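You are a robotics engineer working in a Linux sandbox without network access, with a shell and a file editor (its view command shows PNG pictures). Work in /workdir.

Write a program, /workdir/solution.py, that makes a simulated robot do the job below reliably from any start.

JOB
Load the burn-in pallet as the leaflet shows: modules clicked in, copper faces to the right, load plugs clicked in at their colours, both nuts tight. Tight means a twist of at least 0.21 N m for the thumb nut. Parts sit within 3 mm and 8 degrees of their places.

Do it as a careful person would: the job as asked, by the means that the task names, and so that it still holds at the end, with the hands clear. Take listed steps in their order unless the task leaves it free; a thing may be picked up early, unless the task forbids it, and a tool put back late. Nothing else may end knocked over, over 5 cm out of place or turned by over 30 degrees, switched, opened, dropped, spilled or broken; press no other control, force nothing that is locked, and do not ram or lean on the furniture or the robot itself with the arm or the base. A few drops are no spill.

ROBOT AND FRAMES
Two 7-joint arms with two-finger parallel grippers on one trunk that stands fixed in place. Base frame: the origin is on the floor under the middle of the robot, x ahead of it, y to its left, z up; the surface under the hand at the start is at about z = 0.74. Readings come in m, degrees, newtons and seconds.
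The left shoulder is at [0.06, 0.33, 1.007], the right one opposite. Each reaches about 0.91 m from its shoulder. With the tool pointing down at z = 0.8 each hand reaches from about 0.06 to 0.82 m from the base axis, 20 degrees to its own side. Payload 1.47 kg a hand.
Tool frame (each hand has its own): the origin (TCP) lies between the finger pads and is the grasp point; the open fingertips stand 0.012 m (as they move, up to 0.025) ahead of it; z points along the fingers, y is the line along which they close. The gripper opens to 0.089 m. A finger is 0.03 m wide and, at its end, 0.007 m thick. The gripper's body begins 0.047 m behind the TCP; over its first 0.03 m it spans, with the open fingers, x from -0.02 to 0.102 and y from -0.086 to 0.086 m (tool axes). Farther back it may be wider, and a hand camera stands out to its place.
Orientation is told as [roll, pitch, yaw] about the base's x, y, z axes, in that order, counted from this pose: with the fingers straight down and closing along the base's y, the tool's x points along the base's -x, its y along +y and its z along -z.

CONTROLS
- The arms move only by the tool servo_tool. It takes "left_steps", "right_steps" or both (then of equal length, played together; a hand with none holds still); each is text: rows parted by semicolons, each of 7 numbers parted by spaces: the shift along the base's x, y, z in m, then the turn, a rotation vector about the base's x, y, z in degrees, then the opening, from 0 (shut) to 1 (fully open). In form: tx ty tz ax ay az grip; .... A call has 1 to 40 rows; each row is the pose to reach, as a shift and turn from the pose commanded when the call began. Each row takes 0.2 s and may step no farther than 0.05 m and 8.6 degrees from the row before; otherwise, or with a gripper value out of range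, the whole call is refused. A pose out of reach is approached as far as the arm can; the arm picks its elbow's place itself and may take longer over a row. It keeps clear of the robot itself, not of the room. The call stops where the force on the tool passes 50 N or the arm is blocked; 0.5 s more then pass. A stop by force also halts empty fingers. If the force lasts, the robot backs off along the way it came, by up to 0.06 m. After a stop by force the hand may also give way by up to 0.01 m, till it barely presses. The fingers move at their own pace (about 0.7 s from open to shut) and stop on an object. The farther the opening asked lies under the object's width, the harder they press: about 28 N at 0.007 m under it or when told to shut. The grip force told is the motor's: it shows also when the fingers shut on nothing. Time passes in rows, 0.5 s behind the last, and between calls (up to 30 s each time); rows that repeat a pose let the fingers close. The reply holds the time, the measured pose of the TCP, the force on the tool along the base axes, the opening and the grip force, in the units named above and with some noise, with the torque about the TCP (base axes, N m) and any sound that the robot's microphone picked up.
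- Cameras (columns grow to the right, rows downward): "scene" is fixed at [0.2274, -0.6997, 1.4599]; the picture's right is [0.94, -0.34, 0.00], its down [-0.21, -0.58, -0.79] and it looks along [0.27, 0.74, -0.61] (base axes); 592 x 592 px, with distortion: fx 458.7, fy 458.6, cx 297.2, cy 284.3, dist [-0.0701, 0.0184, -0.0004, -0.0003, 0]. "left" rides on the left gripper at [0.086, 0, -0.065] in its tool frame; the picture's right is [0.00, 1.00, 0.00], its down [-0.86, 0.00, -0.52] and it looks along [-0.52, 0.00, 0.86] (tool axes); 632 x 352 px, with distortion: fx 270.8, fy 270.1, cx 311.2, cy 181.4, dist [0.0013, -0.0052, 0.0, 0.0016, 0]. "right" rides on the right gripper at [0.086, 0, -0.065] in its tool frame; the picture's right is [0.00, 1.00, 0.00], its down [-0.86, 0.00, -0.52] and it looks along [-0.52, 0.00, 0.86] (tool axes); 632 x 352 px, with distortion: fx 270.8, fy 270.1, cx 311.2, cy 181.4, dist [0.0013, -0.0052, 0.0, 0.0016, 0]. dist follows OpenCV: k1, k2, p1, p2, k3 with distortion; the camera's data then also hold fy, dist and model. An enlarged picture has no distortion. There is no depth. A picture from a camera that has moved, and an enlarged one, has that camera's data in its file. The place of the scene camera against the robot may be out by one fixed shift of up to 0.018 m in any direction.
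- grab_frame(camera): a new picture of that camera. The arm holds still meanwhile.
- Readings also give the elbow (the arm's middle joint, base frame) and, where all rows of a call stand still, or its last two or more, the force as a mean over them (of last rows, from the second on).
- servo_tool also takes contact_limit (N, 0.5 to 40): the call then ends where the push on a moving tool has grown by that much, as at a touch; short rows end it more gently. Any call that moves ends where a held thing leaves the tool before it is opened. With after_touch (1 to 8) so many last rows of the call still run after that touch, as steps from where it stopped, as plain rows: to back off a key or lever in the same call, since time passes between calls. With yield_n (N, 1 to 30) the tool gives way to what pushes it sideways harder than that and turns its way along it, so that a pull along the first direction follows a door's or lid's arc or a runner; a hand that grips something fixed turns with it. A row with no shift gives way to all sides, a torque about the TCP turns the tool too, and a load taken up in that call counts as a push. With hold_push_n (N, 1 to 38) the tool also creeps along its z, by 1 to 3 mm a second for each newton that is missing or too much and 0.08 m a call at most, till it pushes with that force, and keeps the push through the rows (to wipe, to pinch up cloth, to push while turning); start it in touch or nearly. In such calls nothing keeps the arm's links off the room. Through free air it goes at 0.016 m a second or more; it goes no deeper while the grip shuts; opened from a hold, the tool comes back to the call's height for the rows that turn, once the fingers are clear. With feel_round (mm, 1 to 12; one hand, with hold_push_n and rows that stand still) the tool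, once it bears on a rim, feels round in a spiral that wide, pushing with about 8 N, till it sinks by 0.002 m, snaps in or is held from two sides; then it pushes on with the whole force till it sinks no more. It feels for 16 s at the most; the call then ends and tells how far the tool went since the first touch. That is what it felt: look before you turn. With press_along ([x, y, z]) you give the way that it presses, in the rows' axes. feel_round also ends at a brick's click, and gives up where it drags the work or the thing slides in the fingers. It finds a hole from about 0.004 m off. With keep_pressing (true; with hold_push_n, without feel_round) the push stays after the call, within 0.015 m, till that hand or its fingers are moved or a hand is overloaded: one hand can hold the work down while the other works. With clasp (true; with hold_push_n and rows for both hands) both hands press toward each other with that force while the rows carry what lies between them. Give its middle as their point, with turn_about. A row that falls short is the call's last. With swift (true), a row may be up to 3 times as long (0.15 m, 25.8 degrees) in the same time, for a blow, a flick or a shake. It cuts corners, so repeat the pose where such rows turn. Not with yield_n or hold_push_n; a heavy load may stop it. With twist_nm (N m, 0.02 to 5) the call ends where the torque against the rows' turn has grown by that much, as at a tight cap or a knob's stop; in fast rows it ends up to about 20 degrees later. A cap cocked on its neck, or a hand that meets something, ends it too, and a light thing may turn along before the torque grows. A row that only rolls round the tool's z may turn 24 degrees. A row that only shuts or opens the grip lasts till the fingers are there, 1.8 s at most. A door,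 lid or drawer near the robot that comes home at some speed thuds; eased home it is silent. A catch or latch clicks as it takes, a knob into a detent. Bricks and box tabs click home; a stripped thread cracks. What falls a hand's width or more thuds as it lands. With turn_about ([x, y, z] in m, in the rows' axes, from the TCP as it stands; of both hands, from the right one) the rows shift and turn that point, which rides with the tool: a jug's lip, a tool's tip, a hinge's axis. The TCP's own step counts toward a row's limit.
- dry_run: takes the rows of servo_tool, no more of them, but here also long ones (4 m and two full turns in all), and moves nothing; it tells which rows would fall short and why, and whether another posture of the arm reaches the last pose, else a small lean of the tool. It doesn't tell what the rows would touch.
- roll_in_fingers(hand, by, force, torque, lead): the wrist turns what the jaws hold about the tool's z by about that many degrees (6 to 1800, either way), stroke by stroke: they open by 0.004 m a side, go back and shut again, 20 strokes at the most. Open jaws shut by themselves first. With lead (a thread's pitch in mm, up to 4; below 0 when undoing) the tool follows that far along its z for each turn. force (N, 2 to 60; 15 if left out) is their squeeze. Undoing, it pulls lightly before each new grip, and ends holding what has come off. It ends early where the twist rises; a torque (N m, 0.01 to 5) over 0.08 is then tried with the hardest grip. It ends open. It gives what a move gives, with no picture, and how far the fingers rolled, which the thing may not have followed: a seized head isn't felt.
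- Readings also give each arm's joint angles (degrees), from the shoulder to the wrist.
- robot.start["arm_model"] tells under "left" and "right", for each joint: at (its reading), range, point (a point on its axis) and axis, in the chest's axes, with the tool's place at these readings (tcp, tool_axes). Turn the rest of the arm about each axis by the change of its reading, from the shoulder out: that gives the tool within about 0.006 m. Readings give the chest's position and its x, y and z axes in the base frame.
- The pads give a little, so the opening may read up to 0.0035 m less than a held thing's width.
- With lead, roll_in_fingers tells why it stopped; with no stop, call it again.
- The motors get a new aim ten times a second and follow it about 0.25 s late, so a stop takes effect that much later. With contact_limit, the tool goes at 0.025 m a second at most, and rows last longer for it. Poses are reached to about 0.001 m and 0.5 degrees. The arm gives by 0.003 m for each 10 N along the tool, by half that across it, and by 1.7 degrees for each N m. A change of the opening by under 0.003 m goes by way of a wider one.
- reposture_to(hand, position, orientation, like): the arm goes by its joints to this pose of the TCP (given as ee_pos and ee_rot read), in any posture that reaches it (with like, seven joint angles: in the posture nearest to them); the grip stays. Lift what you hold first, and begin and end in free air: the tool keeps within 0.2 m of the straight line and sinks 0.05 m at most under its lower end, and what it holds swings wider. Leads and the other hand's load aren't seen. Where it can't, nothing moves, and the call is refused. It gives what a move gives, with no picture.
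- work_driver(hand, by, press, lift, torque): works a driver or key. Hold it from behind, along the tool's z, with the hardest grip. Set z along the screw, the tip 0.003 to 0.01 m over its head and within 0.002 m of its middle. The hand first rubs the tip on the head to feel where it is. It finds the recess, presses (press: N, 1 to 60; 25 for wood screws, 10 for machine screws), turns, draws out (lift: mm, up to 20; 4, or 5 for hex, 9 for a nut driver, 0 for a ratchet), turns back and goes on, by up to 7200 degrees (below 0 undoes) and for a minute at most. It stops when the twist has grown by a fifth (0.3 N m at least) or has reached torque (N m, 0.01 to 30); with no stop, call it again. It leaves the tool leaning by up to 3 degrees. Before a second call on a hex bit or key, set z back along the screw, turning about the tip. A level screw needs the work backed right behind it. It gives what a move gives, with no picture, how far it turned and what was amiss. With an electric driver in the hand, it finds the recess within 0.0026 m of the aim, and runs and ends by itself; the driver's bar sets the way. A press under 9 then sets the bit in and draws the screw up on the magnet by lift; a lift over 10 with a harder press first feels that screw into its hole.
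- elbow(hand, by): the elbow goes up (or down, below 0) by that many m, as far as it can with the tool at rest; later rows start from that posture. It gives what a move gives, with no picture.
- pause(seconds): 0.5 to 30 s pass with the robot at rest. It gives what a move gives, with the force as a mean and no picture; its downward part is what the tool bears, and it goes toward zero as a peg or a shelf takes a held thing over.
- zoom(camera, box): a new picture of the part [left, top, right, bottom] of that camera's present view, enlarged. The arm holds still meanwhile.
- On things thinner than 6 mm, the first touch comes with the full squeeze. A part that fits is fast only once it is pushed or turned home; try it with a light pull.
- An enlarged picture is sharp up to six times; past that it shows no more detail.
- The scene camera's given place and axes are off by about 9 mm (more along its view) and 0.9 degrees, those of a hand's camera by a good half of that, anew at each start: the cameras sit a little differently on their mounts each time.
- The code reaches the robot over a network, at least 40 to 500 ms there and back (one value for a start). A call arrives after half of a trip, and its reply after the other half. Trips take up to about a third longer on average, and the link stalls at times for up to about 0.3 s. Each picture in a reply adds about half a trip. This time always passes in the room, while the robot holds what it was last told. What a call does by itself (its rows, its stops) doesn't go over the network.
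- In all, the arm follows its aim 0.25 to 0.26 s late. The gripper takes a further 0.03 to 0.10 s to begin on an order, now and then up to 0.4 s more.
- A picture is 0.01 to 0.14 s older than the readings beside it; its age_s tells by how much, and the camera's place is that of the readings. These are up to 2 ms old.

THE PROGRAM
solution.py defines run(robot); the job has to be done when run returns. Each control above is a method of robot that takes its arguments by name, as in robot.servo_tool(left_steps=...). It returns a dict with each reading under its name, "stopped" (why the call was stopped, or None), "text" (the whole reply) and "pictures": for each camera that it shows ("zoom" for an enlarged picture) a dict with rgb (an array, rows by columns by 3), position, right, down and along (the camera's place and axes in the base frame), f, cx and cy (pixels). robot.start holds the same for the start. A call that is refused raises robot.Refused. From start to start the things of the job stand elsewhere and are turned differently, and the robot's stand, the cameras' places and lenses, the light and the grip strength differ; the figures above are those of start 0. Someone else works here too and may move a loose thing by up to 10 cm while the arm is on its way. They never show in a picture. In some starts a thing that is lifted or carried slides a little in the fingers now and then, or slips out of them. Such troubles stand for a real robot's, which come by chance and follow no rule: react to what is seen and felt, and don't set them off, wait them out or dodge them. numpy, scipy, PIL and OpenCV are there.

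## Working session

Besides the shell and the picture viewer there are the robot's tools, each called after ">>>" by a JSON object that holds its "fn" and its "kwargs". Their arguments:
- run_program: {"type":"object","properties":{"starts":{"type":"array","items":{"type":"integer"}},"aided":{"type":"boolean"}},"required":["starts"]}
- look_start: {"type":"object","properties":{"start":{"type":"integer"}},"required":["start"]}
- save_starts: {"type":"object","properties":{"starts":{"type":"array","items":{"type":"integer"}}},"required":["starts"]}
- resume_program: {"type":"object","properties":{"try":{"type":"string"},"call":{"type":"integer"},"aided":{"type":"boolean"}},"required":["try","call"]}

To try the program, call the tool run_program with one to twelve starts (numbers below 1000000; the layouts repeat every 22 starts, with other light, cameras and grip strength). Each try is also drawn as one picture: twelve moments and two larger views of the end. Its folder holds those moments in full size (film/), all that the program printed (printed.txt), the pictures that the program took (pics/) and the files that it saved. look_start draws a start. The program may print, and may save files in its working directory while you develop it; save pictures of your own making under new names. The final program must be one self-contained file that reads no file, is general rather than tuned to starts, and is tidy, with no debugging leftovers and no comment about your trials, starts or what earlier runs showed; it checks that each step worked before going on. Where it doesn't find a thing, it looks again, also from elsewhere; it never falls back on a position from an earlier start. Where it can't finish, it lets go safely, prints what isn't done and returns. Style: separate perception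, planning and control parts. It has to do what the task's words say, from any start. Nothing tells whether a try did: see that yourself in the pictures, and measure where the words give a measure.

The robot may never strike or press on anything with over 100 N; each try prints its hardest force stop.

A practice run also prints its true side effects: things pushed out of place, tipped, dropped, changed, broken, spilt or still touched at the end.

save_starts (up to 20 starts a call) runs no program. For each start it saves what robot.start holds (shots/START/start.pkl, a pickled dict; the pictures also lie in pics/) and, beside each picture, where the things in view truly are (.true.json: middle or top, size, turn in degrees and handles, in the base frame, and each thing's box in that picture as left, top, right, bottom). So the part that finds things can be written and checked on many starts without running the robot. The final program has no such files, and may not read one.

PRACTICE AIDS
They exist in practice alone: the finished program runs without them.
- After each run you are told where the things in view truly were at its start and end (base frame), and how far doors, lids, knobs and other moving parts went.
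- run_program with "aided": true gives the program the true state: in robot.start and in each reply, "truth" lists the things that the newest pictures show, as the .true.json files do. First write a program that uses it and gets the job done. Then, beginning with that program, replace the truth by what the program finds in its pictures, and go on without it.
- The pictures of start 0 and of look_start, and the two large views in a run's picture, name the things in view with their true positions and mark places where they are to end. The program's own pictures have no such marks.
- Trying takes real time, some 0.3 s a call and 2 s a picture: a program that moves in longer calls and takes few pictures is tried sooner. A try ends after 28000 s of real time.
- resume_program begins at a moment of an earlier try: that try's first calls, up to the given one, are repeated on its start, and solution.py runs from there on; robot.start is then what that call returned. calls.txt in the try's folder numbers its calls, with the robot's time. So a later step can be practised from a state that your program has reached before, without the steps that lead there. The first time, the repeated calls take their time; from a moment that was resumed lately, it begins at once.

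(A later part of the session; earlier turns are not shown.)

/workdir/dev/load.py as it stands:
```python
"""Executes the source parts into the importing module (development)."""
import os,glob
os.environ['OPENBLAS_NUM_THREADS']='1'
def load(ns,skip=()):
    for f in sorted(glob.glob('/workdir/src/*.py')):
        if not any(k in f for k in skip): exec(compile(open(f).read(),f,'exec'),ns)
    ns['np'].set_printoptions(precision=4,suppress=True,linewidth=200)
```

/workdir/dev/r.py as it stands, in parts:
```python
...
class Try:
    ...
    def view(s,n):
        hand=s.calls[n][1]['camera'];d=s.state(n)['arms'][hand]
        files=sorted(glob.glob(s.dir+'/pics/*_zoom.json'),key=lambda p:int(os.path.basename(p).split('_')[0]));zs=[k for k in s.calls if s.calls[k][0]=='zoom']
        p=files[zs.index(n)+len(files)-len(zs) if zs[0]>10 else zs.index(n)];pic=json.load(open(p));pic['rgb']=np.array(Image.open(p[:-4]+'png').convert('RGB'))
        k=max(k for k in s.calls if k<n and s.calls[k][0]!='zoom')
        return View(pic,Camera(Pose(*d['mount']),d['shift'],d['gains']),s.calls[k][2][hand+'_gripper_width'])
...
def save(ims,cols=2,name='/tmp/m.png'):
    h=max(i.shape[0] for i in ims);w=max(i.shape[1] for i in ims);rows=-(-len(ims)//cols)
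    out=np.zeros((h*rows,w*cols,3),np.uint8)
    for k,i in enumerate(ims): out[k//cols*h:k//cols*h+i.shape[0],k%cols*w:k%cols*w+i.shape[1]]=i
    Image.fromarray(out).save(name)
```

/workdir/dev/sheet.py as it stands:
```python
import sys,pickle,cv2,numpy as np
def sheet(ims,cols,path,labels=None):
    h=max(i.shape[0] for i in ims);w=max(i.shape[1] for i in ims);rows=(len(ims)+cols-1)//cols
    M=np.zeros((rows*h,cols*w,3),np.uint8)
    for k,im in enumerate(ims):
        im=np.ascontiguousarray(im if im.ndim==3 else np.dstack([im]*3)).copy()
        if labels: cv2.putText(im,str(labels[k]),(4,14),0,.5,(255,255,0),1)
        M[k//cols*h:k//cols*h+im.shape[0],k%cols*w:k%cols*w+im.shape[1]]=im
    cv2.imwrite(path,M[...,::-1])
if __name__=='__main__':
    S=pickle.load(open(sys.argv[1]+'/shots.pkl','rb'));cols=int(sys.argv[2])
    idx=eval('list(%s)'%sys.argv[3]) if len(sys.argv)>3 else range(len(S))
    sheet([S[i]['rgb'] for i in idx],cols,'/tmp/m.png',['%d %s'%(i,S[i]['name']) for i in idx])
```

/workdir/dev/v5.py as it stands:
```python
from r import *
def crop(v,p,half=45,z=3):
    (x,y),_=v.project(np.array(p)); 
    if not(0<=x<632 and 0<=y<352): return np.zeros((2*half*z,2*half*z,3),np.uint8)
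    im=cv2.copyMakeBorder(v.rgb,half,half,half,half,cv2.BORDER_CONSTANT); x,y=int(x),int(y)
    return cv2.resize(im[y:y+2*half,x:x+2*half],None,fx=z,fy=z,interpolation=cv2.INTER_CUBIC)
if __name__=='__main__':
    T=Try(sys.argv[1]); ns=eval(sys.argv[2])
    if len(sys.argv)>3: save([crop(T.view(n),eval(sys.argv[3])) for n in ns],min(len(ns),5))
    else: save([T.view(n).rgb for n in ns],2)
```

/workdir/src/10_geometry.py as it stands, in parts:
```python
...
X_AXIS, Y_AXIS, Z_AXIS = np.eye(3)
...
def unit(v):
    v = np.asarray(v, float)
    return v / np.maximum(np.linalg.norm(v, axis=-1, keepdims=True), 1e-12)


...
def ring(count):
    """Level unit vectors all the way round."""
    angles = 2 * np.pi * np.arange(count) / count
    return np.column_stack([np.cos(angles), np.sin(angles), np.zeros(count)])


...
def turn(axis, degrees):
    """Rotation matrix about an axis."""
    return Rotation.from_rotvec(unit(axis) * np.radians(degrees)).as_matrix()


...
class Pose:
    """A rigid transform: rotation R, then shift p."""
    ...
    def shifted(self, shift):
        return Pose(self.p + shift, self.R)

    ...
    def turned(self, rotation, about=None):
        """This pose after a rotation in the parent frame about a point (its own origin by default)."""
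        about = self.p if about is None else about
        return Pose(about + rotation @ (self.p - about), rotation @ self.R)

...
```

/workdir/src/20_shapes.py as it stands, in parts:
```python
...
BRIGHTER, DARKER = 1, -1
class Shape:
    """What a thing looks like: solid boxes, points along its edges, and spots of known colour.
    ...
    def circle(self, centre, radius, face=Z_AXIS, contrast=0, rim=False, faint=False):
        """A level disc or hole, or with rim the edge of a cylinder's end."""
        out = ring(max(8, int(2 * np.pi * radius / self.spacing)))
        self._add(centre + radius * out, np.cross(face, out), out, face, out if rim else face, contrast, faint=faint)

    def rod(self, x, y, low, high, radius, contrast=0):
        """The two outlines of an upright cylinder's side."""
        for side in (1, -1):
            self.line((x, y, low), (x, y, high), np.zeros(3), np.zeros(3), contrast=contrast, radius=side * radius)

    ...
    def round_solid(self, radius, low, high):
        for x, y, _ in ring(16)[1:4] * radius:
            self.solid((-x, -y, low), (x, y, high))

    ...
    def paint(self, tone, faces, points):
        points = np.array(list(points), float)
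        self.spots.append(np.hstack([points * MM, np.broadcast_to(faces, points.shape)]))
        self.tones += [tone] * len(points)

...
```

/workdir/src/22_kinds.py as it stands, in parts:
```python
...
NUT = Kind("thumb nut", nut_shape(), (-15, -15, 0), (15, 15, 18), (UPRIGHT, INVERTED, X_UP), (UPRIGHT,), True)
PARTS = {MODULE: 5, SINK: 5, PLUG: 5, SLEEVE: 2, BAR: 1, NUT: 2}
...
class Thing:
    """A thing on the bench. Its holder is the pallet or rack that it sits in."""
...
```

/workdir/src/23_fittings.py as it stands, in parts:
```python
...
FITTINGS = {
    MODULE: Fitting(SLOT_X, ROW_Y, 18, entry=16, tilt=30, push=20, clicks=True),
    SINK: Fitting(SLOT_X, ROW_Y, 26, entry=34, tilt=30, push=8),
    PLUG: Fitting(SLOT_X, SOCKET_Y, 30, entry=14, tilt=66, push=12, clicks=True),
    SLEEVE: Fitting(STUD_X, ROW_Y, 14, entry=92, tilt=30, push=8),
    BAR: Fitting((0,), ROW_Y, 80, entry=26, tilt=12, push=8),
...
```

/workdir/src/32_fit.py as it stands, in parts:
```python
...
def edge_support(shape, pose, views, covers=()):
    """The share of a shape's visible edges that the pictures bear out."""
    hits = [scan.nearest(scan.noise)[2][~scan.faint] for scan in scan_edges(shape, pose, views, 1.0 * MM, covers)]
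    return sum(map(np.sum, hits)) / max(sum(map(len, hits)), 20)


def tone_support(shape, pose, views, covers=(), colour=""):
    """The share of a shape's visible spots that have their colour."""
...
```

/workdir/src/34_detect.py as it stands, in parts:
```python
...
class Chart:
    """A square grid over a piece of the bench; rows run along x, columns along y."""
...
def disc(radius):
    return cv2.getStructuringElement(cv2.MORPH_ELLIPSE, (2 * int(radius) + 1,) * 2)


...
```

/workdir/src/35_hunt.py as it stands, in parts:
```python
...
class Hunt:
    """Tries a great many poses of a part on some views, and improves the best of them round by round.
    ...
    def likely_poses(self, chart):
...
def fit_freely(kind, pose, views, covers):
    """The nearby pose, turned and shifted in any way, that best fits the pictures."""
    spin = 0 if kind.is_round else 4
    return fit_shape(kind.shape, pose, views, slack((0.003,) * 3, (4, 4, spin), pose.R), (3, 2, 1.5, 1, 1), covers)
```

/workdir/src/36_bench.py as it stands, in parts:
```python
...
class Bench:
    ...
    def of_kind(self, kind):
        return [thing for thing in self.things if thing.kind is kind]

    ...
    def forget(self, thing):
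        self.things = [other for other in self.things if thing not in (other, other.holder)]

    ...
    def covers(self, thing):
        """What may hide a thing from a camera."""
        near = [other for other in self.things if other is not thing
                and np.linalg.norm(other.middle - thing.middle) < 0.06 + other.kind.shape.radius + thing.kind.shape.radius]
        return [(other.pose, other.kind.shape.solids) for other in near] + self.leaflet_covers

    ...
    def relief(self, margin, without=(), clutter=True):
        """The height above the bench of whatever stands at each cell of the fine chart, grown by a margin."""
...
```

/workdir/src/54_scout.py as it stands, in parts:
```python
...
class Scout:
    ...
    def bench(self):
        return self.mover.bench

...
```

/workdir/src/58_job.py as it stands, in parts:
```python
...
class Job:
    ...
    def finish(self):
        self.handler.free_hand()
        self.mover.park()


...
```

View /tmp/m.png

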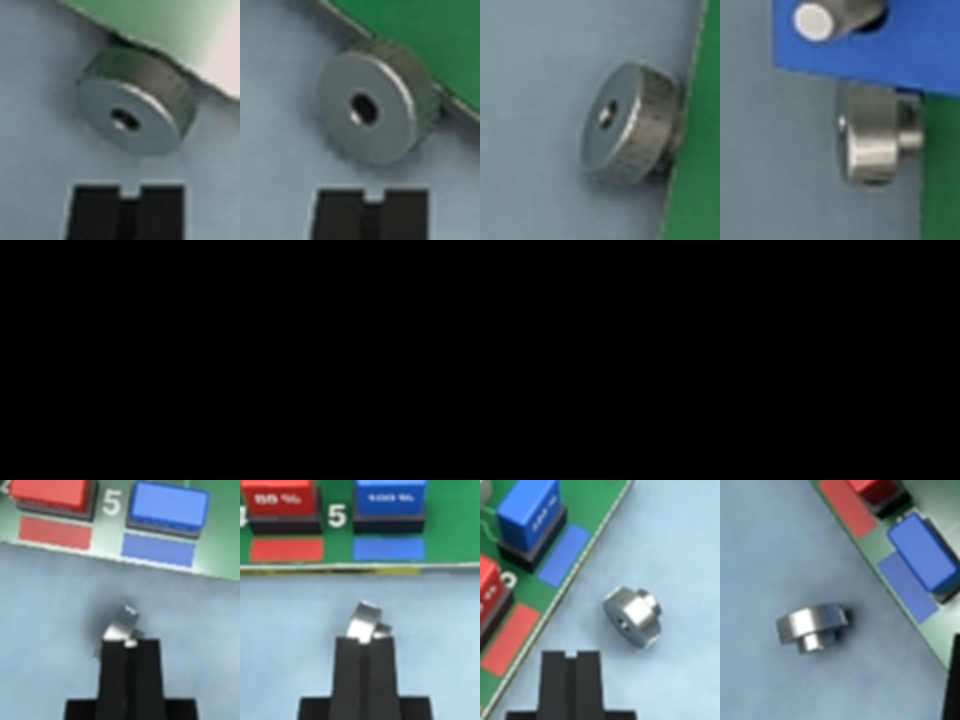

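```bash
cd /workdir/dev; cat d.py; cat u8.py; cat ../src/38_held.py; sed -n 1,120p ../src/42_grasps.py
```

```text
"""Offline data access (development)."""
import sys,pickle,time; sys.path.insert(0,'/workdir/dev')
from load import load
load(globals())
from sheet import sheet
def data(n):
    S=pickle.load(open('/workdir/data/shots%d.pkl'%n,'rb'));T=pickle.load(open('/workdir/data/truth%d.pkl'%n,'rb'))
    cams={h:Camera() for h in('left','right')}
    return [View(s,cams[s['cam']],.0888) for s in S],T,cams
def draw(view,things,scale=1,covers=()):
    im=cv2.resize(view.rgb,None,fx=scale,fy=scale,interpolation=cv2.INTER_CUBIC)
    for shape,pose in things:
        P=pose(shape.edges_from(pose.inverse()(view.pose.p))[0]);P=P[view.sees(P,covers)]
        for u,v in view.project(P)[0]: cv2.circle(im,(int(((u+.5)*scale-.5)*16),int(((v+.5)*scale-.5)*16)),10,(255,0,255),-1,cv2.LINE_AA,4)
    return im
def calibrated(n):
    V,T,cams=data(n);r,m=pickle.load(open('/workdir/data/cal.pkl','rb'))[n]
    for h in cams: cams[h].mount=Pose(*m[h])
    return V,T,cams,Pose(*r[0]).toward(Pose(*r[1]),.5)
def prepared(n):
    V,T,cams,P=calibrated(n);r,m=pickle.load(open('/workdir/data/cal.pkl','rb'))[n]
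    for i,h in enumerate(cams): cams[h].shift=P.p-r[i][0]; balance_white(V[10*i:10*i+6])
    return V,T,cams,P
KINDS={k.name:k for k in (PALLET,RACK,*PARTS)}
def bench_of(n):
    D=pickle.load(open('/workdir/data/bench%d.pkl'%n,'rb'));th=D['things']
    B=Bench(Pose(*th[0][1:3]),D['sockets']);B.surface,B.leaflets,B.clutter=D['surface'],D['leaflets'],D['clutter']
    for name,p,R,c,h in th[1:]: B.things.append(Thing(KINDS[name],Pose(p,R),c,B.of_kind(RACK)[0] if h else None))
    return B
def crop(view,thing,size=44,scale=3,over=True,label=''):
    u,v=view.project(thing.middle)[0];im=draw(view,[(thing.kind.shape,thing.pose)] if over else [],scale)
    im=cv2.getRectSubPix(im,(2*size*scale,2*size*scale),(float(u*scale),float(v*scale)));cv2.putText(im,label,(3,14),0,.5,(255,255,0),1);return im
from r import *
np.set_printoptions(precision=1,suppress=True)
for name,ns,kind,col in (('018_start0',(273,285,297,321),PLUG,'orange'),('018_start6',(130,),MODULE,''),('018_start7',(296,322),PLUG,'blue'),('018_start4',(305,),PLUG,'orange')):
  for n in ns:
    T=Try(name);n=max(k for k in T.states if k<=n);B=T.bench(n)
    zs=[k for k in T.calls if T.calls[k][0]=='zoom' and k<=n][-5:]
    t=B.loose(kind,col)[0];B.forget(t);t0=time.time()
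    l,g=B.hunt(kind,col,[T.view(k) for k in zs],t.middle,.04)
    print(name,n,'was',t.middle*1e3,t.pose.R[2].round(2),'now %.2f'%l,g.middle*1e3,np.round(g.pose.R[2]*100),'%.1fs'%(time.time()-t0))
# =============================================================================
# Perception: parts in the fingers
# =============================================================================

PAD_MIDDLE = 0.014 * Z_AXIS
CLEAR_GAIN = 0.12


def squared_by_pads(planned, actual):
    """A part's pose in the tool frame once the pads have shut on it: centred and square between them."""
    error = actual * planned.inverse()
    slide = (error(PAD_MIDDLE) - PAD_MIDDLE) * (1, 0, 1)
    return planned.turned(turn(Y_AXIS, rotation_vector(error.R)[1]), PAD_MIDDLE).shifted(slide)


def learn_looks(kind, held, view):
    """A shape made of the edges that a view shows on a part in the fingers: its outline, print and all."""
    pixels = np.argwhere(view.edge_pixels & ~view.fingers)
    eye = (view.tool * held).inverse() * view.pose
    rays = unit(np.insert((pixels[:, ::-1] - view.centre) / view.f, 2, 1.0, axis=1)) @ eye.R.T
    depths = np.minimum(*(first_hits(eye.p, rays, kind.shape.solids + [[-more], [more]]) + 2 * more for more in (0.0, 1.4 * MM)))
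    keep = np.flatnonzero(depths < 0.2)
    keep = keep[::1 + len(keep) // 400]
    angles = np.angle(edge_directions(view.smooth)[tuple(pixels[keep].T)]) / 2
    across = np.column_stack([np.sin(angles), np.cos(angles), 0 * angles]) @ eye.R.T
    looks = Shape(1.0)
    looks.trace((eye.p + rays[keep] * depths[keep, None]) / MM, np.cross(across, eye.R[:, 2]), across, -rays[keep])
    return looks.finish()


def pose_in_fingers(looks, held, view):
    """A part's pose in the tool frame, which stays as it was unless the view clearly shows that it has slid.

    Between the pads a part can only slide, most likely downward, and swing about the line along which they close.
    """
    tool, before = view.tool, view.tool * held
    closing = tool.R[:, 1]
    sideways = unit(np.cross(closing, Z_AXIS))
    axes = np.column_stack([sideways, closing, np.cross(sideways, closing)])
    unmoved = fit_shape(looks, before, [view], slack((0.0002, 0, 0.0002), (0, 0.2, 0), axes), (1, 0.7))
    to_beat = edge_support(looks, unmoved, [view]) + CLEAR_GAIN
    if to_beat > 0.85 or len(looks.edges) < 30:
        return held
    directions, trials = ndimage.gaussian_filter(edge_directions(view.smooth), 1.0), []
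    slides = np.array(list(grid(range(-9, 10), [0], range(-14, 7)))) * MM
    for swing in range(-20, 21, 2):
        pose = before.turned(turn(closing, swing), tool(PAD_MIDDLE))
        points, tangents = pose(looks.edges[::2, :3]) + (slides @ axes.T)[:, None], looks.edges[::2, 3:6] @ pose.R.T
        odds = 0.012 * np.abs(slides[:, 0]) / MM + 0.004 * np.abs(slides[:, 2]) / MM + 0.02 * abs(swing)
        scores = view.edge_agreement(directions, points, tangents).mean(axis=1) - odds
        trials.append((scores.max(), swing, odds[scores.argmax()], pose.shifted(axes @ slides[scores.argmax()])))
    for *_, odds, pose in sorted(trials)[-4:]:
        pose = fit_shape(looks, pose, [view], slack((0.0003, 0, 0.001), (0, 0.1, 0), axes), (1, 0.7))
        merit = edge_support(looks, pose, [view]) - odds
        if merit > to_beat:
            held, to_beat = tool.inverse() * pose, merit
    return held
# =============================================================================
# Planning: grasps
# =============================================================================

GRIPPER_BODY = np.array([((-22, -53, -80), (31, 53, -45)), ((-38, -55, -170), (38, 55, -80)),
                         ((78, -14, -100), (100, 14, -66)), ((95, -14, -95), (108, 14, -76)),
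                         ((31, -14, -125), (90, 14, -88)), ((-57, -30, -118), (-33, 30, -82)),
                         ((-38, -38, -230), (38, 38, -170))]) * MM
WRIST_SWEEP = 0.131
PAD_HALF_WIDTH, PAD_LENGTH, OVER_BENCH = 15.5, 26.0, 2.5


@dataclass(frozen=True)
class Pinch:
    """Where the fingers may pinch a part: the closing axis; the box between the pads (mm); whether the
    hold is good for putting the part in, only for carrying it, or only for sliding it over the bench;
    and the axes that may be upright when it is picked up or put down."""
    axis: int
    low: tuple
    high: tuple
    use: str = "fit"
    uprights: tuple = (0, 1, 2)


PINCHES = {
    MODULE: (Pinch(0, (-10, -22, 4), (10, 22, 42)), Pinch(2, (-10, -22, 0), (10, 22, 42), "carry")),
    SINK: (Pinch(1, (-19, -20.4, 34), (19, 20.4, 54)), Pinch(0, (-19, -20, 20), (19, 20, 54), "carry")),
    PLUG: (Pinch(0, (-16, -8, 0), (16, 8, 28)), Pinch(1, (-16, -8, 0), (16, 8, 28)),
           *(Pinch(2, (x - 4, -2, -14), (x + 4, 2, 28), "carry", (1,)) for x in PIN_X)),
    SLEEVE: (Pinch(1, (-3, -11, 0), (3, 11, 66)),),
    BAR: tuple(Pinch(1, (x - 22, -14, 0), (x + 22, 14, 12), "slide" if x else "fit") for x in range(-140, 141, 70)),
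    NUT: (Pinch(1, (-3, -15, 2), (3, 15, 18)),),
}


def shell(boxes, spacing):
    """Points all over the faces of boxes."""
    faces = []
    for low, high in boxes:
        ticks = [np.linspace(a, b, int(np.ceil((b - a) / spacing)) + 1) for a, b in zip(low, high)]
        points = np.stack(np.meshgrid(*ticks), axis=-1).reshape(-1, 3)
        faces.append(points[((points == low) | (points == high)).any(axis=1)])
    return np.vstack(faces)


@lru_cache
def body_points():
    wrist = [ring(60) * radius - z * Z_AXIS for radius, z in ((0.09, 0.19), (0.12, 0.215), (WRIST_SWEEP, 0.25))]
    return np.vstack([shell(GRIPPER_BODY[[0, 2, 3]], 0.009), shell(GRIPPER_BODY[[1, 4, 5, 6]], 0.016), *wrist])


@lru_cache
def part_points(kind):
    return shell([np.array([kind.low, kind.high]) * MM], 0.01)


@lru_cache(maxsize=64)
def hand_points(opening, width):
    """The surface of a hand whose fingers shut from an opening to a width, in the tool frame."""
    pads = finger_boxes(width)
    return np.vstack([body_points(), shell(finger_boxes(opening), 0.008), shell(pads[[0, len(pads) // 2]], 0.008)])


@dataclass(eq=False)
class Grip:
    """One way of turning the hand to a part, with all the bites that it can take there, the best first."""
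    R: np.ndarray
    bites: np.ndarray
    costs: np.ndarray
    width: float
    use: str = "fit"

    def grasp(self, bite=0):
        """The tool's pose in the part's frame."""
        return Pose(self.bites[bite], self.R)


def rate_bites(kind, pinch, R):
    """Places for the fingertips (mm) that leave room for whatever the part rests on: how much of the part
    the pads cover there, and what pinching it off centre costs."""
    middle = np.add(pinch.low, pinch.high) / 2
    ticks = [[middle[k]] if k == pinch.axis else np.arange(pinch.low[k] + 0.5, pinch.high[k]) for k in range(3)]
    face = np.array(list(grid(*ticks))) - middle
    local = face @ R
    tips = np.array(list(grid(np.arange(-22, 23, 2.0), [0], local[:, 2].min() + np.arange(4, 38, 1 + len(face) // 900))))
    reach = middle + tips @ R.T + PAD_HALF_WIDTH * np.abs(R[:, 0]) * np.sign(R[:, 2])
    bounds = np.where(R[:, 2] > 0, kind.high, (*kind.low[:2], pinch.low[2]))
    inside = ((bounds - reach) * np.sign(R[:, 2]) > OVER_BENCH) | (np.abs(R[:, 2]) < 0.3)
    tips = tips[inside[:, pinch.uprights].all(axis=1)]
    behind = tips[:, None, 2] - local[:, 2]
    covered = (np.abs(local[:, 0] - tips[:, None, 0]) < PAD_HALF_WIDTH - 1) & (behind > 0) & (behind < PAD_LENGTH)
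    cover = covered.sum(axis=1)
    centres = covered @ face / np.maximum(cover, 1)[:, None]
    lever, aside = np.linalg.norm(centres[:, :2], axis=1), centres @ R[:, 0] - tips[:, 0]
    return middle + tips @ R.T, cover, (lever / 4) ** 2 + (aside / 10) ** 2 + 0.01 * (tips[:, 2] - local[:, 2].min())


@lru_cache
def grips_of(kind):
    """All the grips on a kind of part, ten degrees apart."""
    grips = []
    for pinch in PINCHES[kind]:
        width, turns = (pinch.high[pinch.axis] - pinch.low[pinch.axis]) * MM, []
        for side, angle in grid(SIDES, range(0, 360, 10)):
            closing = side * np.eye(3)[pinch.axis]
            approach = turn(closing, angle) @ (X_AXIS if pinch.axis == 2 else -Z_AXIS)
            turns.append(np.column_stack([np.cross(closing, approach), closing, approach]))
        rated = [rate_bites(kind, pinch, R) for R in turns]
        most = max(cover.max(initial=0) for _, cover, _ in rated)
        for R, (tips, cover, costs) in zip(turns, rated):
            costs = costs + 3 * (1 - cover / most) ** 2 + (pinch.use != "fit")
            order = np.flatnonzero((cover > 0.2 * most) & (costs < 5))
            order = order[np.argsort(costs[order])]
            order = np.hstack([order[:20], order[20::1 + len(order) // 25]])
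            bites = tips[order] * MM - fingertip(width) * R[:, 2]
            body = (body_points() @ R.T + bites[:, None]) / MM
            free = ~((body > np.subtract(kind.low, 8)) & (body < np.add(kind.high, 8))).all(axis=2).any(axis=1)
            if free.any():
                grips.append(Grip(R, bites[free], costs[order][free], width, pinch.use))
    return grips
```

```bash
cd /workdir; cat src/44_plans.py src/46_routes.py; ls runs; df -h . | tail -1
```

```text
# =============================================================================
# Planning: carrying a part from place to place
# =============================================================================

# The gap between open pad and part, the margin kept from everything else, and the cost of making do with them.
CLEARANCES = ((0.008, 0.005, 0.0), (0.005, 0.004, 0.5), (0.003, 0.002, 1.5))
HOVER = 0.03
LEANS = (0, -7, 7, -14, 14)
HANDY_SPOT = np.array([0.42, 0.0])
RELAY_COST, FAILURE_COST = 5.0, 2.5


@dataclass
class Stop:
    """One end of a carry: the poses of part and tool, how wide the fingers open there, and the shift that
    draws them off the part."""
    part: Pose
    tool: Pose
    opening: float
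    way_out: np.ndarray

    @property
    def gate(self):
        return self.tool.shifted(self.way_out)

    def moved(self, change):
        return Stop(change * self.part, change * self.tool, self.opening, change.R @ self.way_out)


@dataclass
class Carry:
    hand: str
    grasp: Pose
    width: float
    pick: Stop
    place: Stop
    cost: float
    use: str


def tilt_of(R):
    return np.degrees(np.arccos(np.clip(-R[2, 2], -1, 1)))


def sinking(points, relief, floor, level=0.9 * OVER_BENCH * MM):
    """How deep the deepest of some points lies in a relief that is nowhere lower than a level."""
    return (np.maximum(FINE_CHART.lookup(relief, points), level) + floor - points[..., 2]).max(axis=-1)


def count_near(poses, others):
    """For each pose, how many of some others lie near it."""
    p, R = np.array([pose.p for pose in poses]), np.array([pose.R for pose in poses])
    return sum((np.linalg.norm(p - other.p, axis=1) < 0.03) & ((R * other.R).sum(axis=(1, 2)) > 2.7) for other in others)


class Site:
    """A place for a part, and what it costs to hold the part there with each grip.

    The fingers may close along a line that slopes by the sine skew at most. Tool poses near those of
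    reaches that have failed cost more.
    """

    def __init__(self, kind, pose, reliefs, bench, fitting=None, leans=(0,), skew=0.2):
        self.kind, self.pose, self.reliefs, self.bench, self.fitting, self.skew = kind, pose, reliefs, bench, fitting, skew
        self.ways = list(grid(kind.twin_poses(pose) if kind.is_round or fitting else [pose], leans))
        self.grips, self._levels = grips_of(kind), {}

    def tool(self, way, grasp):
        """The tool's pose for a grasp, leaning sideways about the fingertips if that way does."""
        pose, lean = self.ways[way]
        tool = pose * grasp
        return tool.turned(turn(np.cross(tool.R[:, 1], Z_AXIS), lean), tool(0.018 * Z_AXIS)) if lean else tool

    def opening(self, way, width, level):
        return width + 2 * CLEARANCES[level][0] + 0.0005 * abs(self.ways[way][1])

    def way_out(self, way, grip):
        """The shift that draws the open fingers off the part, as steeply as the faces between them allow."""
        pose = self.ways[way][0]
        closing = pose.R @ grip.R[:, 1]
        if abs(closing[2]) < 0.15:
            return HOVER * Z_AXIS
        along = unit(Z_AXIS - closing[2] * closing)
        depth = (pose(self.kind.corners) @ along).max() - (pose(grip.bites) @ along).min()
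        return along * np.clip(depth + 0.035, HOVER, 0.08)

    def rate(self, grasps):
        """For each hand, way and grasp the cost of strain and tilt."""
        most, easy = (self.fitting.tilt + 3, 0.7 * self.fitting.tilt + 3) if self.fitting else (72, 50)
        upward = np.array([pose.R[2] for pose, _ in self.ways])
        skews = np.abs(upward @ np.array([grasp.R[:, 1] for grasp in grasps]).T)
        tilts = np.degrees(np.arccos(np.clip(-upward @ np.array([grasp.R[:, 2] for grasp in grasps]).T, -1, 1)))
        chosen = np.argwhere((skews < self.skew) & (tilts < most))
        tools = [self.tool(way, grasps[index]) for way, index in chosen]
        extra = (tilts / easy) ** 2 + (skews / 0.35) ** 2 + np.array([(lean / 8) ** 2 for _, lean in self.ways])[:, None]
        rise = HOVER + (self.fitting.entry * MM if self.fitting else HOVER)
        costs = {hand: np.full(tilts.shape, np.inf) for hand in SHOULDER}
        for hand in SHOULDER if tools else ():
            strain = best_postures(hand, [tool.raised(rise) for tool in tools])[1]
            strain = np.where(strain < (2.0 if self.fitting else 4.0), strain, np.inf)
            costs[hand][tuple(chosen.T)] = strain + FAILURE_COST * count_near(tools, self.bench.failed_reaches)
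        return {hand: cost + extra for hand, cost in costs.items()}

    @cached_property
    def strains(self):
        return self.rate([grip.grasp() for grip in self.grips])

    def levels(self, way, grip):
        """For each bite the widest of the clearances that leaves the hand room."""
        if (way, grip) not in self._levels:
            tool = self.tool(way, grip.grasp())
            shifts = (grip.bites - grip.bites[0]) @ (tool.R @ grip.R.T).T
            levels, way_out = np.full(len(shifts), len(CLEARANCES)), self.way_out(way, grip)
            for level in reversed(range(len(CLEARANCES))):
                points = tool(hand_points(self.opening(way, grip.width, level), grip.width))
                if way_out[:2].any():
                    points = np.vstack([points + share * way_out for share in (0, 0.15, 0.4, 1)])
                left = levels == level + 1
                levels[left] -= sinking(points + shifts[left, None], self.reliefs[level], self.bench.floor) < 0
            self._levels[way, grip] = levels
        return self._levels[way, grip]

    def options(self, grip, strains):
        """For each bite of a grip the least cost, and the way that gives it."""
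        penalties = np.array([cost for _, _, cost in CLEARANCES] + [np.inf])
        costs = np.full((len(self.ways), len(grip.bites)), np.inf)
        for way in np.argsort(strains)[:14]:
            if strains[way] + grip.costs[0] < (costs + grip.costs).min() + 0.5:
                costs[way] = strains[way] + penalties[self.levels(way, grip)]
        return costs.min(axis=0), costs.argmin(axis=0)

    def stop(self, way, grip, bite):
        opening = self.opening(way, grip.width, self.levels(way, grip)[bite])
        return Stop(self.ways[way][0], self.tool(way, grip.grasp(bite)), opening, self.way_out(way, grip))

    def stop_for(self, hand, grasp, width):
        """The best stop for a part that is already held, or None."""
        grip = Grip(grasp.R, grasp.p[None], np.zeros(1), width)
        costs, ways = self.options(grip, self.rate([grasp])[hand][:, 0])
        return self.stop(ways[0], grip, 0) if np.isfinite(costs[0]) else None


def carry_bounds(start, end):
    """The least that each hand and grip could cost between two sites, in rising order."""
    uses = ("fit",) if end.fitting else ("fit", "carry")
    own = np.array([grip.costs[0] if grip.use in uses else np.inf for grip in start.grips])
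    bounds = {hand: own + start.strains[hand].min(axis=0) + end.strains[hand].min(axis=0) for hand in SHOULDER}
    return sorted((bound[index], hand, index) for hand, bound in bounds.items() for index in np.flatnonzero(bound < np.inf))


def plan_carry(start, end, limit=np.inf):
    """The cheapest carry between two sites that costs less than a limit, or None."""
    best = None
    for bound, hand, index in carry_bounds(start, end):
        if bound >= limit:
            break
        grip = start.grips[index]
        (picks, pick_ways), (places, place_ways) = (site.options(grip, site.strains[hand][:, index]) for site in (start, end))
        costs = grip.costs + picks + places
        bite = costs.argmin()
        if costs[bite] < limit:
            limit = costs[bite]
            stops = start.stop(pick_ways[bite], grip, bite), end.stop(place_ways[bite], grip, bite)
            best = Carry(hand, grip.grasp(bite), grip.width, *stops, limit, "fit" if end.fitting else "carry")
    return best


def turns_to_go(kind, R):
    """How many quarter turns in the fingers it takes to stand a part upright."""
    if any((R @ twin)[2, 2] > 0.5 for twin in kind.twins):
        return 0
    level_pinch = kind.is_round or any(pinch.axis != 2 and abs(R[2, pinch.axis]) < 0.5 for pinch in PINCHES[kind])
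    return 1 if abs(R[2, 2]) < 0.5 and level_pinch else 2


class Planner:
    """Plans for one part, among all else that is on the bench."""

    def __init__(self, bench, thing):
        self.bench, self.thing, self.kind = bench, thing, thing.kind
        self.reliefs = [bench.relief(margin, without=[thing]) for _, margin, _ in CLEARANCES]

    def site(self, pose, **options):
        return Site(self.kind, pose, self.reliefs, self.bench, **options)

    def start(self, leans=LEANS):
        """The site where the part lies now."""
        return self.site(self.thing.pose, leans=leans, skew=0.2 if self.kind.is_round else 0.75)

    def seat(self, x):
        fitting = FITTINGS[self.kind]
        return self.site(self.bench.pallet.pose * fitting.seat(x), fitting=fitting)

    def spare_sites(self, near, rests):
        """Sites on the bare bench, spread out round a point, where the part can be set down."""
        room, points = self.bench.free_spots(without=[self.thing]), CHART.points()
        merit = np.minimum(room, 0.08) - 0.12 * np.linalg.norm(points - near[:2], axis=2)
        merit[(room < 0.04) | (points[..., 0] < 0.3) | (points[..., 0] > 0.68)] = -np.inf
        outline = part_points(self.kind)
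        for _ in range(7):
            spot = points[np.unravel_index(merit.argmax(), merit.shape)]
            merit[np.linalg.norm(points - spot, axis=2) < 0.12] = -np.inf
            for rest in rests:
                for yaw in range(0, 360, 360 if self.kind.is_round and abs(rest[2, 2]) > 0.5 else 30):
                    pose = self.kind.resting(rest, *spot, self.bench.floor, yaw)
                    if CHART.lookup(room, pose(outline)).min() > 0.02:
                        yield self.site(pose)

    def direct(self, x, limit=np.inf):
        return plan_carry(self.start(leans=[0]), self.seat(x), limit)

    def relay(self, x, limit=np.inf):
        """The first leg of the cheapest way to a seat over a spare site, at the cost of both legs; or None."""
        if limit < RELAY_COST + 4:
            return None
        start, end, best = self.start(), self.seat(x), None
        rests = self.kind.rests if turns_to_go(self.kind, self.thing.pose.R) > 1 else self.kind.rests[:1]
        sites = self.spare_sites((self.thing.middle[:2] + end.pose.p[:2] + 2 * HANDY_SPOT) / 4, rests)
        bounds = [(site, carry_bounds(start, site), carry_bounds(site, end)) for site in sites]
        bounds = [(first[0][0] + second[0][0], first[0][0], site) for site, first, second in bounds if first and second]
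        for bound, first_bound, site in sorted(bounds, key=lambda entry: entry[0])[:25]:
            second = plan_carry(site, end, limit - RELAY_COST - first_bound) if bound + RELAY_COST < limit else None
            first = second and plan_carry(start, site, limit - RELAY_COST - second.cost)
            if first:
                first.cost += second.cost + RELAY_COST
                best, limit = first, first.cost - 0.3
        return best

    def slide(self, x, limit=np.inf):
        """The cheapest way to pull the part over the bench to where it can be lifted into a seat; or None."""
        if limit < RELAY_COST or all(grip.use != "slide" for grip in grips_of(self.kind)):
            return None
        start, end, best = self.start(), self.seat(x), None
        room = self.bench.free_spots(without=[self.thing])
        outline = self.thing.pose(part_points(self.kind))
        least_room = min(CHART.lookup(room, outline).min(), 0.012)
        pulls = [(strains[way, index] + start.grips[index].costs[0], hand, way, start.grips[index])
                 for hand, strains in start.strains.items() for way, index in np.argwhere(strains < np.inf)]
        pulls = [pull for pull in sorted(pulls, key=lambda pull: pull[0]) if start.levels(*pull[2:])[0] < len(CLEARANCES)]
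        for shift in map(np.array, grid(np.arange(-0.09, 0.02, 0.015), np.arange(-0.12, 0.121, 0.04), [0])):
            if not pulls or CHART.lookup(room, outline + np.linspace(0, 1, 12)[:, None, None] * shift).min() < least_room:
                continue
            own = RELAY_COST - 2 + 5 * np.linalg.norm(shift)
            site = self.site(self.thing.pose.shifted(shift), leans=LEANS)
            for cost, hand, way, grip in pulls[:4]:
                if site.levels(way, grip)[0] < len(CLEARANCES):
                    second = plan_carry(self.site(site.pose), end, limit - cost - own)
                    if second:
                        limit = cost + own + second.cost
                        stops = start.stop(way, grip, 0), site.stop(way, grip, 0)
                        best = Carry(hand, grip.grasp(), grip.width, *stops, limit, "slide")
                    break
        return best

    def improvement(self, x, limit):
        """As a last resort, a carry that leaves the part handier and nearer to upright; or None."""
        if limit < np.inf:
            return None
        start, now = self.start(), turns_to_go(self.kind, self.thing.pose.R)
        for turns in range(now + 1):
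            rests = [rest for rest in self.kind.rests if turns_to_go(self.kind, rest) == turns]
            best = None
            for site in itertools.islice(self.spare_sites(HANDY_SPOT, rests), 60):
                best = plan_carry(start, site, best.cost - 0.3 if best else np.inf) or best
            if best:
                return best
        return None

    def set_down(self, hand, grasp, width):
        """A stop on the bare bench for the part as it is held now, or None. If need be, it is left to tip over."""
        for rest in (*self.kind.rests, self.thing.pose.R):
            for site in self.spare_sites((self.thing.middle[:2] + HANDY_SPOT) / 2, [rest]):
                stop = site.stop_for(hand, grasp, width)
                if stop:
                    return stop
        return None

    def revisit(self):
        """A way to take hold of a part again in its seat, or None."""
        site = self.site(self.thing.pose, fitting=FITTINGS[self.kind])
        return plan_carry(site, site)


def plan_next(bench, things, x):
    """Which of some parts to take next toward a seat, and its carry; or None."""
    planners = [Planner(bench, thing) for thing in sorted(things, key=lambda thing: np.linalg.norm(thing.middle[:2] - HANDY_SPOT))]
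    chosen, best = None, None
    for method in (Planner.direct, Planner.slide, Planner.relay, Planner.improvement):
        for planner in planners if not best or method is Planner.direct else [chosen]:
            carry = method(planner, x, best.cost if best else np.inf)
            if carry:
                chosen, best = planner, carry
    return best and (chosen.thing, best)


def next_seat(bench, kind):
    """The seat to fill next, and the colour of its part if that has one. Far seats come first."""
    empty = bench.empty_seats(kind)
    if kind is PLUG:
        return next((bench.sockets[colour], colour) for colour in COLOURS if bench.sockets[colour] in empty)
    supply = np.mean([thing.middle for thing in bench.loose(kind)] or [bench.pallet.middle], axis=0)
    return max(empty, key=lambda x: np.linalg.norm(bench.pallet.pose(FITTINGS[kind].seat(x).p) - supply)), ""
# =============================================================================
# Planning: routes and viewpoints
# =============================================================================

ROUTE_MARGIN, SAFE_LEVEL = 0.014, 0.12
PARKED = {"left": Pose((0.30, 0.55, 1.06), tool_rotation(215)), "right": Pose((0.30, -0.55, 1.06), tool_rotation(145))}
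SWEEP_LANES = {"left": (0.47, 0.17), "right": (-0.42, -0.12)}
SWEEP_STATIONS, SWEEP_HEIGHT = ((0.50, 12), (0.59, 31), (0.74, 31)), 1.08


def inward(hand, point):
    """The level direction from a point toward a shoulder."""
    return unit((SHOULDER[hand] - point) * (1, 1, 0))


def hover_over(tool, points, relief, floor, least):
    """The pose above a tool pose where all the points that ride with the tool clear a relief."""
    return tool.raised(max(least, sinking(tool(points), relief, floor) + 0.005))


def plan_route(hand, start, last_joint, goal, points, relief, floor):
    """A path for the points that ride with the tool: up, and across to above the goal.

    It passes over all that could stand on the bench, where the arm reaches that high.
    """
    allowed = max(0.0, *(sinking(pose(points), relief, floor) for pose in (start, goal)))
    routes = []
    for level, pull in grid((SAFE_LEVEL, SAFE_LEVEL / 2), (0.0, 0.05, 0.12, 0.2)):
        first, last = (pose.shifted(pull * inward(hand, pose.p)) for pose in (start, goal))
        across = [first, *swing_path(hand, first, last_joint, last)]
        height = max(pose.p[2] + sinking(pose(points), relief, floor, level) for pose in across)
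        across = [pose.raised(max(height - pose.p[2], 0.0)) for pose in across]
        ends = evenly_spaced([start, across[0]], 0.02, 8.0) + evenly_spaced([across[-1], goal], 0.02, 8.0)
        depth = max(sinking(pose(points), relief, floor) for pose in ends) - allowed
        beyond = np.isinf(best_postures(hand, across + ends)[1]).any()
        detour = max(height - floor - 0.2, 0.0) + pull / 2 + SAFE_LEVEL - level
        routes.append((100 * max(depth, 0.0) + beyond + detour, len(routes), [across[0], *across]))
        if routes[-1][0] < 0.025:
            break
    return min(routes)[2]


def sweep_poses(hand):
    """Tool poses from which a camera sees its half of the bench."""
    for y, stations in zip(SWEEP_LANES[hand], (SWEEP_STATIONS, SWEEP_STATIONS[::-1])):
        for x, tilt in stations:
            R = tool_rotation(180, tilt)
            yield Pose((x, y, SWEEP_HEIGHT) - R @ NOMINAL_CAMERA.p, R)


def calibration_poses(hand, pallet):
    """Tool poses from which a camera sees the pallet from different sides."""
    middle = pallet(BOARD_TOP * MM * Z_AXIS)
    for swing, tilt, distance in ((0, 31, 0.26), (80, 5, 0.27), (0, -10, 0.25), (-80, 5, 0.27)):
        pose = viewing_pose(middle, distance, bearing(hand, middle) + 180 + swing, tilt)
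        poses = [pose.shifted(pull * inward(hand, middle)) for pull in np.arange(0, 0.14, 0.012)]
        easy = np.flatnonzero(best_postures(hand, poses)[1] < 1.5)
        yield poses[easy[0] if len(easy) else -1]


def viewpoints(hand, point, distance, count, variant, points, relief, floor):
    """Tool poses from which a camera faces a point, from directions as different as the arm allows.

    Each variant begins with another direction.
    """
    ways = [*grid((31, 44, 10), (0, -40, 40, -80, 80)), *grid([55], (0, -30, 30))]
    for pull in np.arange(0, 0.6, 0.04):
        target = point + pull * unit((HANDY_SPOT[0], SHOULDER[hand][1], point[2]) - point)
        poses = [viewing_pose(target, distance, bearing(hand, target) + 180 + swing, tilt) for tilt, swing in ways]
        poses = [pose.raised(max(sinking(pose(points), relief, floor, SAFE_LEVEL), 0.0)) for pose in poses]
        poses = [pose for pose, strain in zip(poses, best_postures(hand, poses)[1]) if strain < 2.0]
        if len(poses) > 2 * count:
            break
    eyes, chosen = np.array([pose(NOMINAL_CAMERA.p) for pose in poses]), [7 * variant % len(poses)]
    while len(chosen) < count:
        chosen.append(np.linalg.norm(eyes[:, None] - eyes[chosen], axis=2).min(axis=1).argmax())
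    return [poses[index] for index in chosen]
002_start0
003_start0
004_start0
004_start3
005_start22
006_start22
007_start22
008_start22
009_start22
010_start22
011_start1
011_start2
011_start3
011_start4
011_start5
011_start6
012_start0
012_start10
012_start11
012_start12
012_start13
012_start14
012_start15
012_start16
012_start17
012_start7
012_start8
012_start9
013_start18
013_start19
014_start16
014_start4
015_start3
015_start4
016_start0
016_start3
017_start0
017_start1
017_start2
017_start3
017_start4
017_start5
018_start0
018_start4
018_start6
018_start7
018_start8
018_start9
019_start10
019_start11
019_start12
019_start13
019_start14
019_start15
020_start0
020_start16
020_start17
020_start18
020_start19
020_start6
021_start1
021_start12
021_start2
021_start3
021_start5
021_start7
/dev/vda        252G  4.6G   77G   6% /
```

```bash
cd /workdir/dev; cat > w1.py <<'E'
from v5 import *
from d import crop as ocrop
import d
np.set_printoptions(precision=1,suppress=True)
def nut2(hub=7.0,top=14.6):
    shape = Shape(2.0)
    shape.rod(0, 0, 7, 17, 15.0)
    shape.rod(0, 0, 0.5, 5.5, hub)
    shape.round_solid(hub-.3,0,6)
    shape.round_solid(14.5, 6, 18)
    shape.circle((0, 0, 18), top, rim=True)
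    shape.circle((0, 0, 18), 4.4, contrast=BRIGHTER)
    shape.circle((0, 0, 6), 14.6, -Z_AXIS, rim=True)
    shape.circle((0, 0, 0), hub-.3, -Z_AXIS, rim=True)
    shape.circle((0, 0, 0), 4.4, -Z_AXIS)
    shape.paint("metal", -Z_AXIS, ring(8) * 12.5 + (0, 0, 6))
    shape.paint("grey", Z_AXIS, ring(8) * 9.5 + (0, 0, 18))
    return shape.finish()
if __name__=='__main__':
  T=Try('021_start2'); U=Try('021_start3')
  ims=[]
  for R,ns,p in ((T,(426,428,430,436),(0.552,0.162,0.753)),(U,(515,517,522,526),(0.473,0.04,0.753))):
    B=R.bench(ns[0]);V=[R.view(n) for n in ns];p=np.array(p)
    for t in B.of_kind(NUT): B.forget(t)
    K=replace(NUT,shape=nut2());FITTINGS[K]=FITTINGS[NUT];PARTS[K]=2
    reliefs = cv2.erode(B.relief(0.0, clutter=False), disc(3)), B.relief(0.004)
    poses=Hunt(K,'',V,*reliefs,B.floor).likely_poses(Chart(p-.03,p+.03,.004))
    fits=[fit_freely(K,q,V,B.covers(Thing(K,q))) for q in poses]
    fits.sort(key=lambda q:-edge_support(K.shape,q,V,B.covers(Thing(K,q))))
    q=fits[0];c=B.covers(Thing(K,q))
    print(q(K.middle)*1e3,q.R[2]*100,edge_support(K.shape,q,V,c),tone_support(K.shape,q,V,c))
    for hub in (6,6.5,7,7.5,8,8.5,9):
        s=nut2(hub);k=replace(NUT,shape=s);r=fit_freely(k,q,V,c);print(hub,'%.3f'%edge_support(s,r,V,c),end=' | ')
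    print()
    ims+=[ocrop(v,Thing(K,q),26,6) for v in V]
  save(ims,4)
E
python3 w1.py
```

```text
[552.  155.3 754.7] [ 10.4 -98.9 -10.2] 0.45980027283695135 1.0
6 0.455 | 6.5 0.454 | 7 0.457 | 7.5 0.461 | 8 0.463 | 8.5 0.467 | 9 0.467 | 
[471.7  37.8 752.9] [100.   -0.4  -0.3] 0.676133054249782 0.1111111111111111
6 0.681 | 6.5 0.673 | 7 0.675 | 7.5 0.686 | 8 0.717 | 8.5 0.735 | 9 0.736 | 
```

View /tmp/m.png

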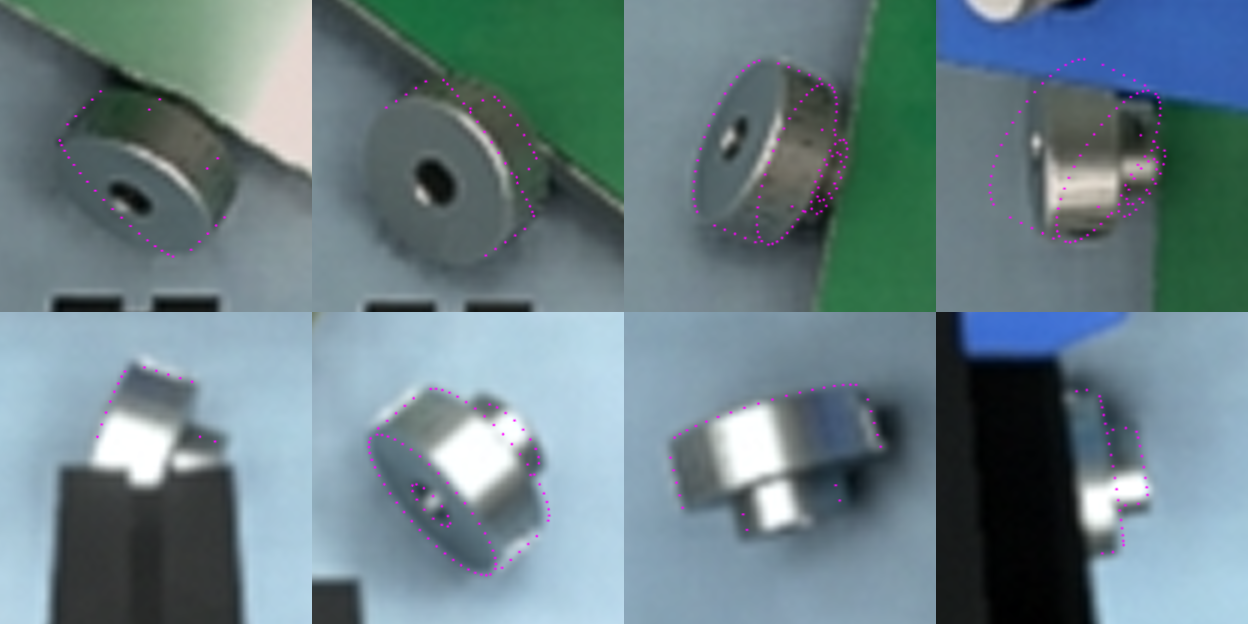

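```bash
cd /workdir/dev; cat > w2.py <<'E'
from v5 import *
from d import crop as ocrop
np.set_printoptions(precision=1,suppress=True)
def nut2(hub=8.7,zw=6.0,top=14.6,hole=4.4,R=15.0):
    shape = Shape(2.0)
    shape.rod(0, 0, zw+1, 17, R)
    shape.rod(0, 0, 0.5, zw-.5, hub)
    shape.round_solid(hub-.3,0,zw)
    shape.round_solid(14.5, zw, 18)
    shape.circle((0, 0, 18), top, rim=True)
    shape.circle((0, 0, 18), hole, contrast=BRIGHTER)
    shape.circle((0, 0, zw), top, -Z_AXIS, rim=True)
    shape.circle((0, 0, 0), hub-.3, -Z_AXIS, rim=True)
    shape.circle((0, 0, 0), hole, -Z_AXIS)
    shape.paint("metal", -Z_AXIS, ring(8) * 12.5 + (0, 0, 6))
    return shape.finish()
def axis_pose(mid,ax):
    ax=unit(ax);x=unit(np.cross(Y_AXIS+.1*X_AXIS,ax));R=np.column_stack([x,np.cross(ax,x),ax]);return Pose(np.array(mid)-R@NUT.middle,R)
if __name__=='__main__':
  T=Try('021_start2'); U=Try('021_start3')
  sets=[]
  for R,ns,q in ((T,(426,428,430,436),axis_pose((.552,.1605,.7555),(0,.75,.66))),(U,(515,517,522,526),axis_pose((.4717,.0378,.7535),(-.1,-1,0)))):
    B=R.bench(ns[0]);V=[R.view(n) for n in ns]
    for t in B.of_kind(NUT): B.forget(t)
    K=replace(NUT,shape=nut2());c=B.covers(Thing(K,q))
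    rng=np.random.default_rng(0)
    fits=[fit_freely(K,q.turned(Rotation.from_rotvec(rng.normal(size=3)*.15).as_matrix() @ turn(Z_AXIS,rng.choice([0,0,90,180,270]) if R is U else 0),q(K.middle)).shifted(rng.normal(size=3)*.002),V,c) for _ in range(80)]
    q=max(fits,key=lambda q:edge_support(K.shape,q,V,c));print(q(K.middle)*1e3,q.R[:,2]*100,edge_support(K.shape,q,V,c))
    sets.append((q,V,c))
  best=dict(hub=8.7,zw=6.0,top=14.6,hole=4.4,R=15.0)
  for name,vals in (('zw',(5,6,7,8,9)),('hub',(8,8.5,9,9.5,10)),('top',(14.2,14.6,15)),('R',(14.6,15,15.4)),('hole',(3.6,4,4.4,4.8)),('zw',(6,6.5,7,7.5,8))):
    out=[]
    for v in vals:
        s=nut2(**dict(best,**{name:v}));k=replace(NUT,shape=s)
        out.append([edge_support(s,fit_freely(k,q,V,c),V,c) for q,V,c in sets])
    print(name,vals,np.array(out).T*100);best[name]=vals[np.sum(out,axis=1).argmax()]
  print(best);K=replace(NUT,shape=nut2(**best))
  sets=[(fit_freely(K,q,V,c),V,c) for q,V,c in sets];print([(q(K.middle)*1e3,q.R[:,2]*100) for q,_,_ in sets])
  save([ocrop(v,Thing(K,q),26,6) for q,V,c in sets for v in V],4)
E
python3 w2.py
```

```text
[552.6 156.  753.9] [ 1.8 86.4 50.3] 0.6580096195428139/workdir/src/32_fit.py:41: RuntimeWarning: divide by zero encountered in divide
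  half = int(np.median(self.reach / self.pixel) / EDGE_STEP) + 6
Traceback (most recent call last):
  File "/workdir/dev/w2.py", line 27, in <module>
    fits=[fit_freely(K,q.turned(Rotation.from_rotvec(rng.normal(size=3)*.15).as_matrix() @ turn(Z_AXIS,rng.choice([0,0,90,180,270]) if R is U else 0),q(K.middle)).shifted(rng.normal(size=3)*.002),V,c) for _ in range(80)]
          ~~~~~~~~~~^^^^^^^^^^^^^^^^^^^^^^^^^^^^^^^^^^^^^^^^^^^^^^^^^^^^^^^^^^^^^^^^^^^^^^^^^^^^^^^^^^^^^^^^^^^^^^^^^^^^^^^^^^^^^^^^^^^^^^^^^^^^^^^^^^^^^^^^^^^^^^^^^^^^^^^^^^^^^^^^^^^^^^^^^^^^^^^^^^^^
  File "/workdir/src/35_hunt.py", line 123, in fit_freely
    return fit_shape(kind.shape, pose, views, slack((0.003,) * 3, (4, 4, spin), pose.R), (3, 2, 1.5, 1, 1), covers)
  File "/workdir/src/32_fit.py", line 92, in fit_shape
    scans = scan_edges(shape, pose, views, reach, covers)
  File "/workdir/src/32_fit.py", line 67, in scan_edges
    return [scan for scan in (EdgeScan(shape, pose, view, reach, covers) for view in views) if scan.count]
                             ^^^^^^^^^^^^^^^^^^^^^^^^^^^^^^^^^^^^^^^^^^^^^^^^^^^^^^^^^^^^^^
  File "/workdir/src/32_fit.py", line 67, in <genexpr>
    return [scan for scan in (EdgeScan(shape, pose, view, reach, covers) for view in views) if scan.count]
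                              ~~~~~~~~^^^^^^^^^^^^^^^^^^^^^^^^^^^^^^^^^^
  File "/workdir/src/32_fit.py", line 38, in __init__
    self._find_peaks(view, pixels, unit(in_picture), contrast[seen, None])
    ~~~~~~~~~~~~~~~~^^^^^^^^^^^^^^^^^^^^^^^^^^^^^^^^^^^^^^^^^^^^^^^^^^^^^^
  File "/workdir/src/32_fit.py", line 41, in _find_peaks
    half = int(np.median(self.reach / self.pixel) / EDGE_STEP) + 6
           ~~~^^^^^^^^^^^^^^^^^^^^^^^^^^^^^^^^^^^^^^^^^^^^^^^^
OverflowError: cannot convert float infinity to integer
```

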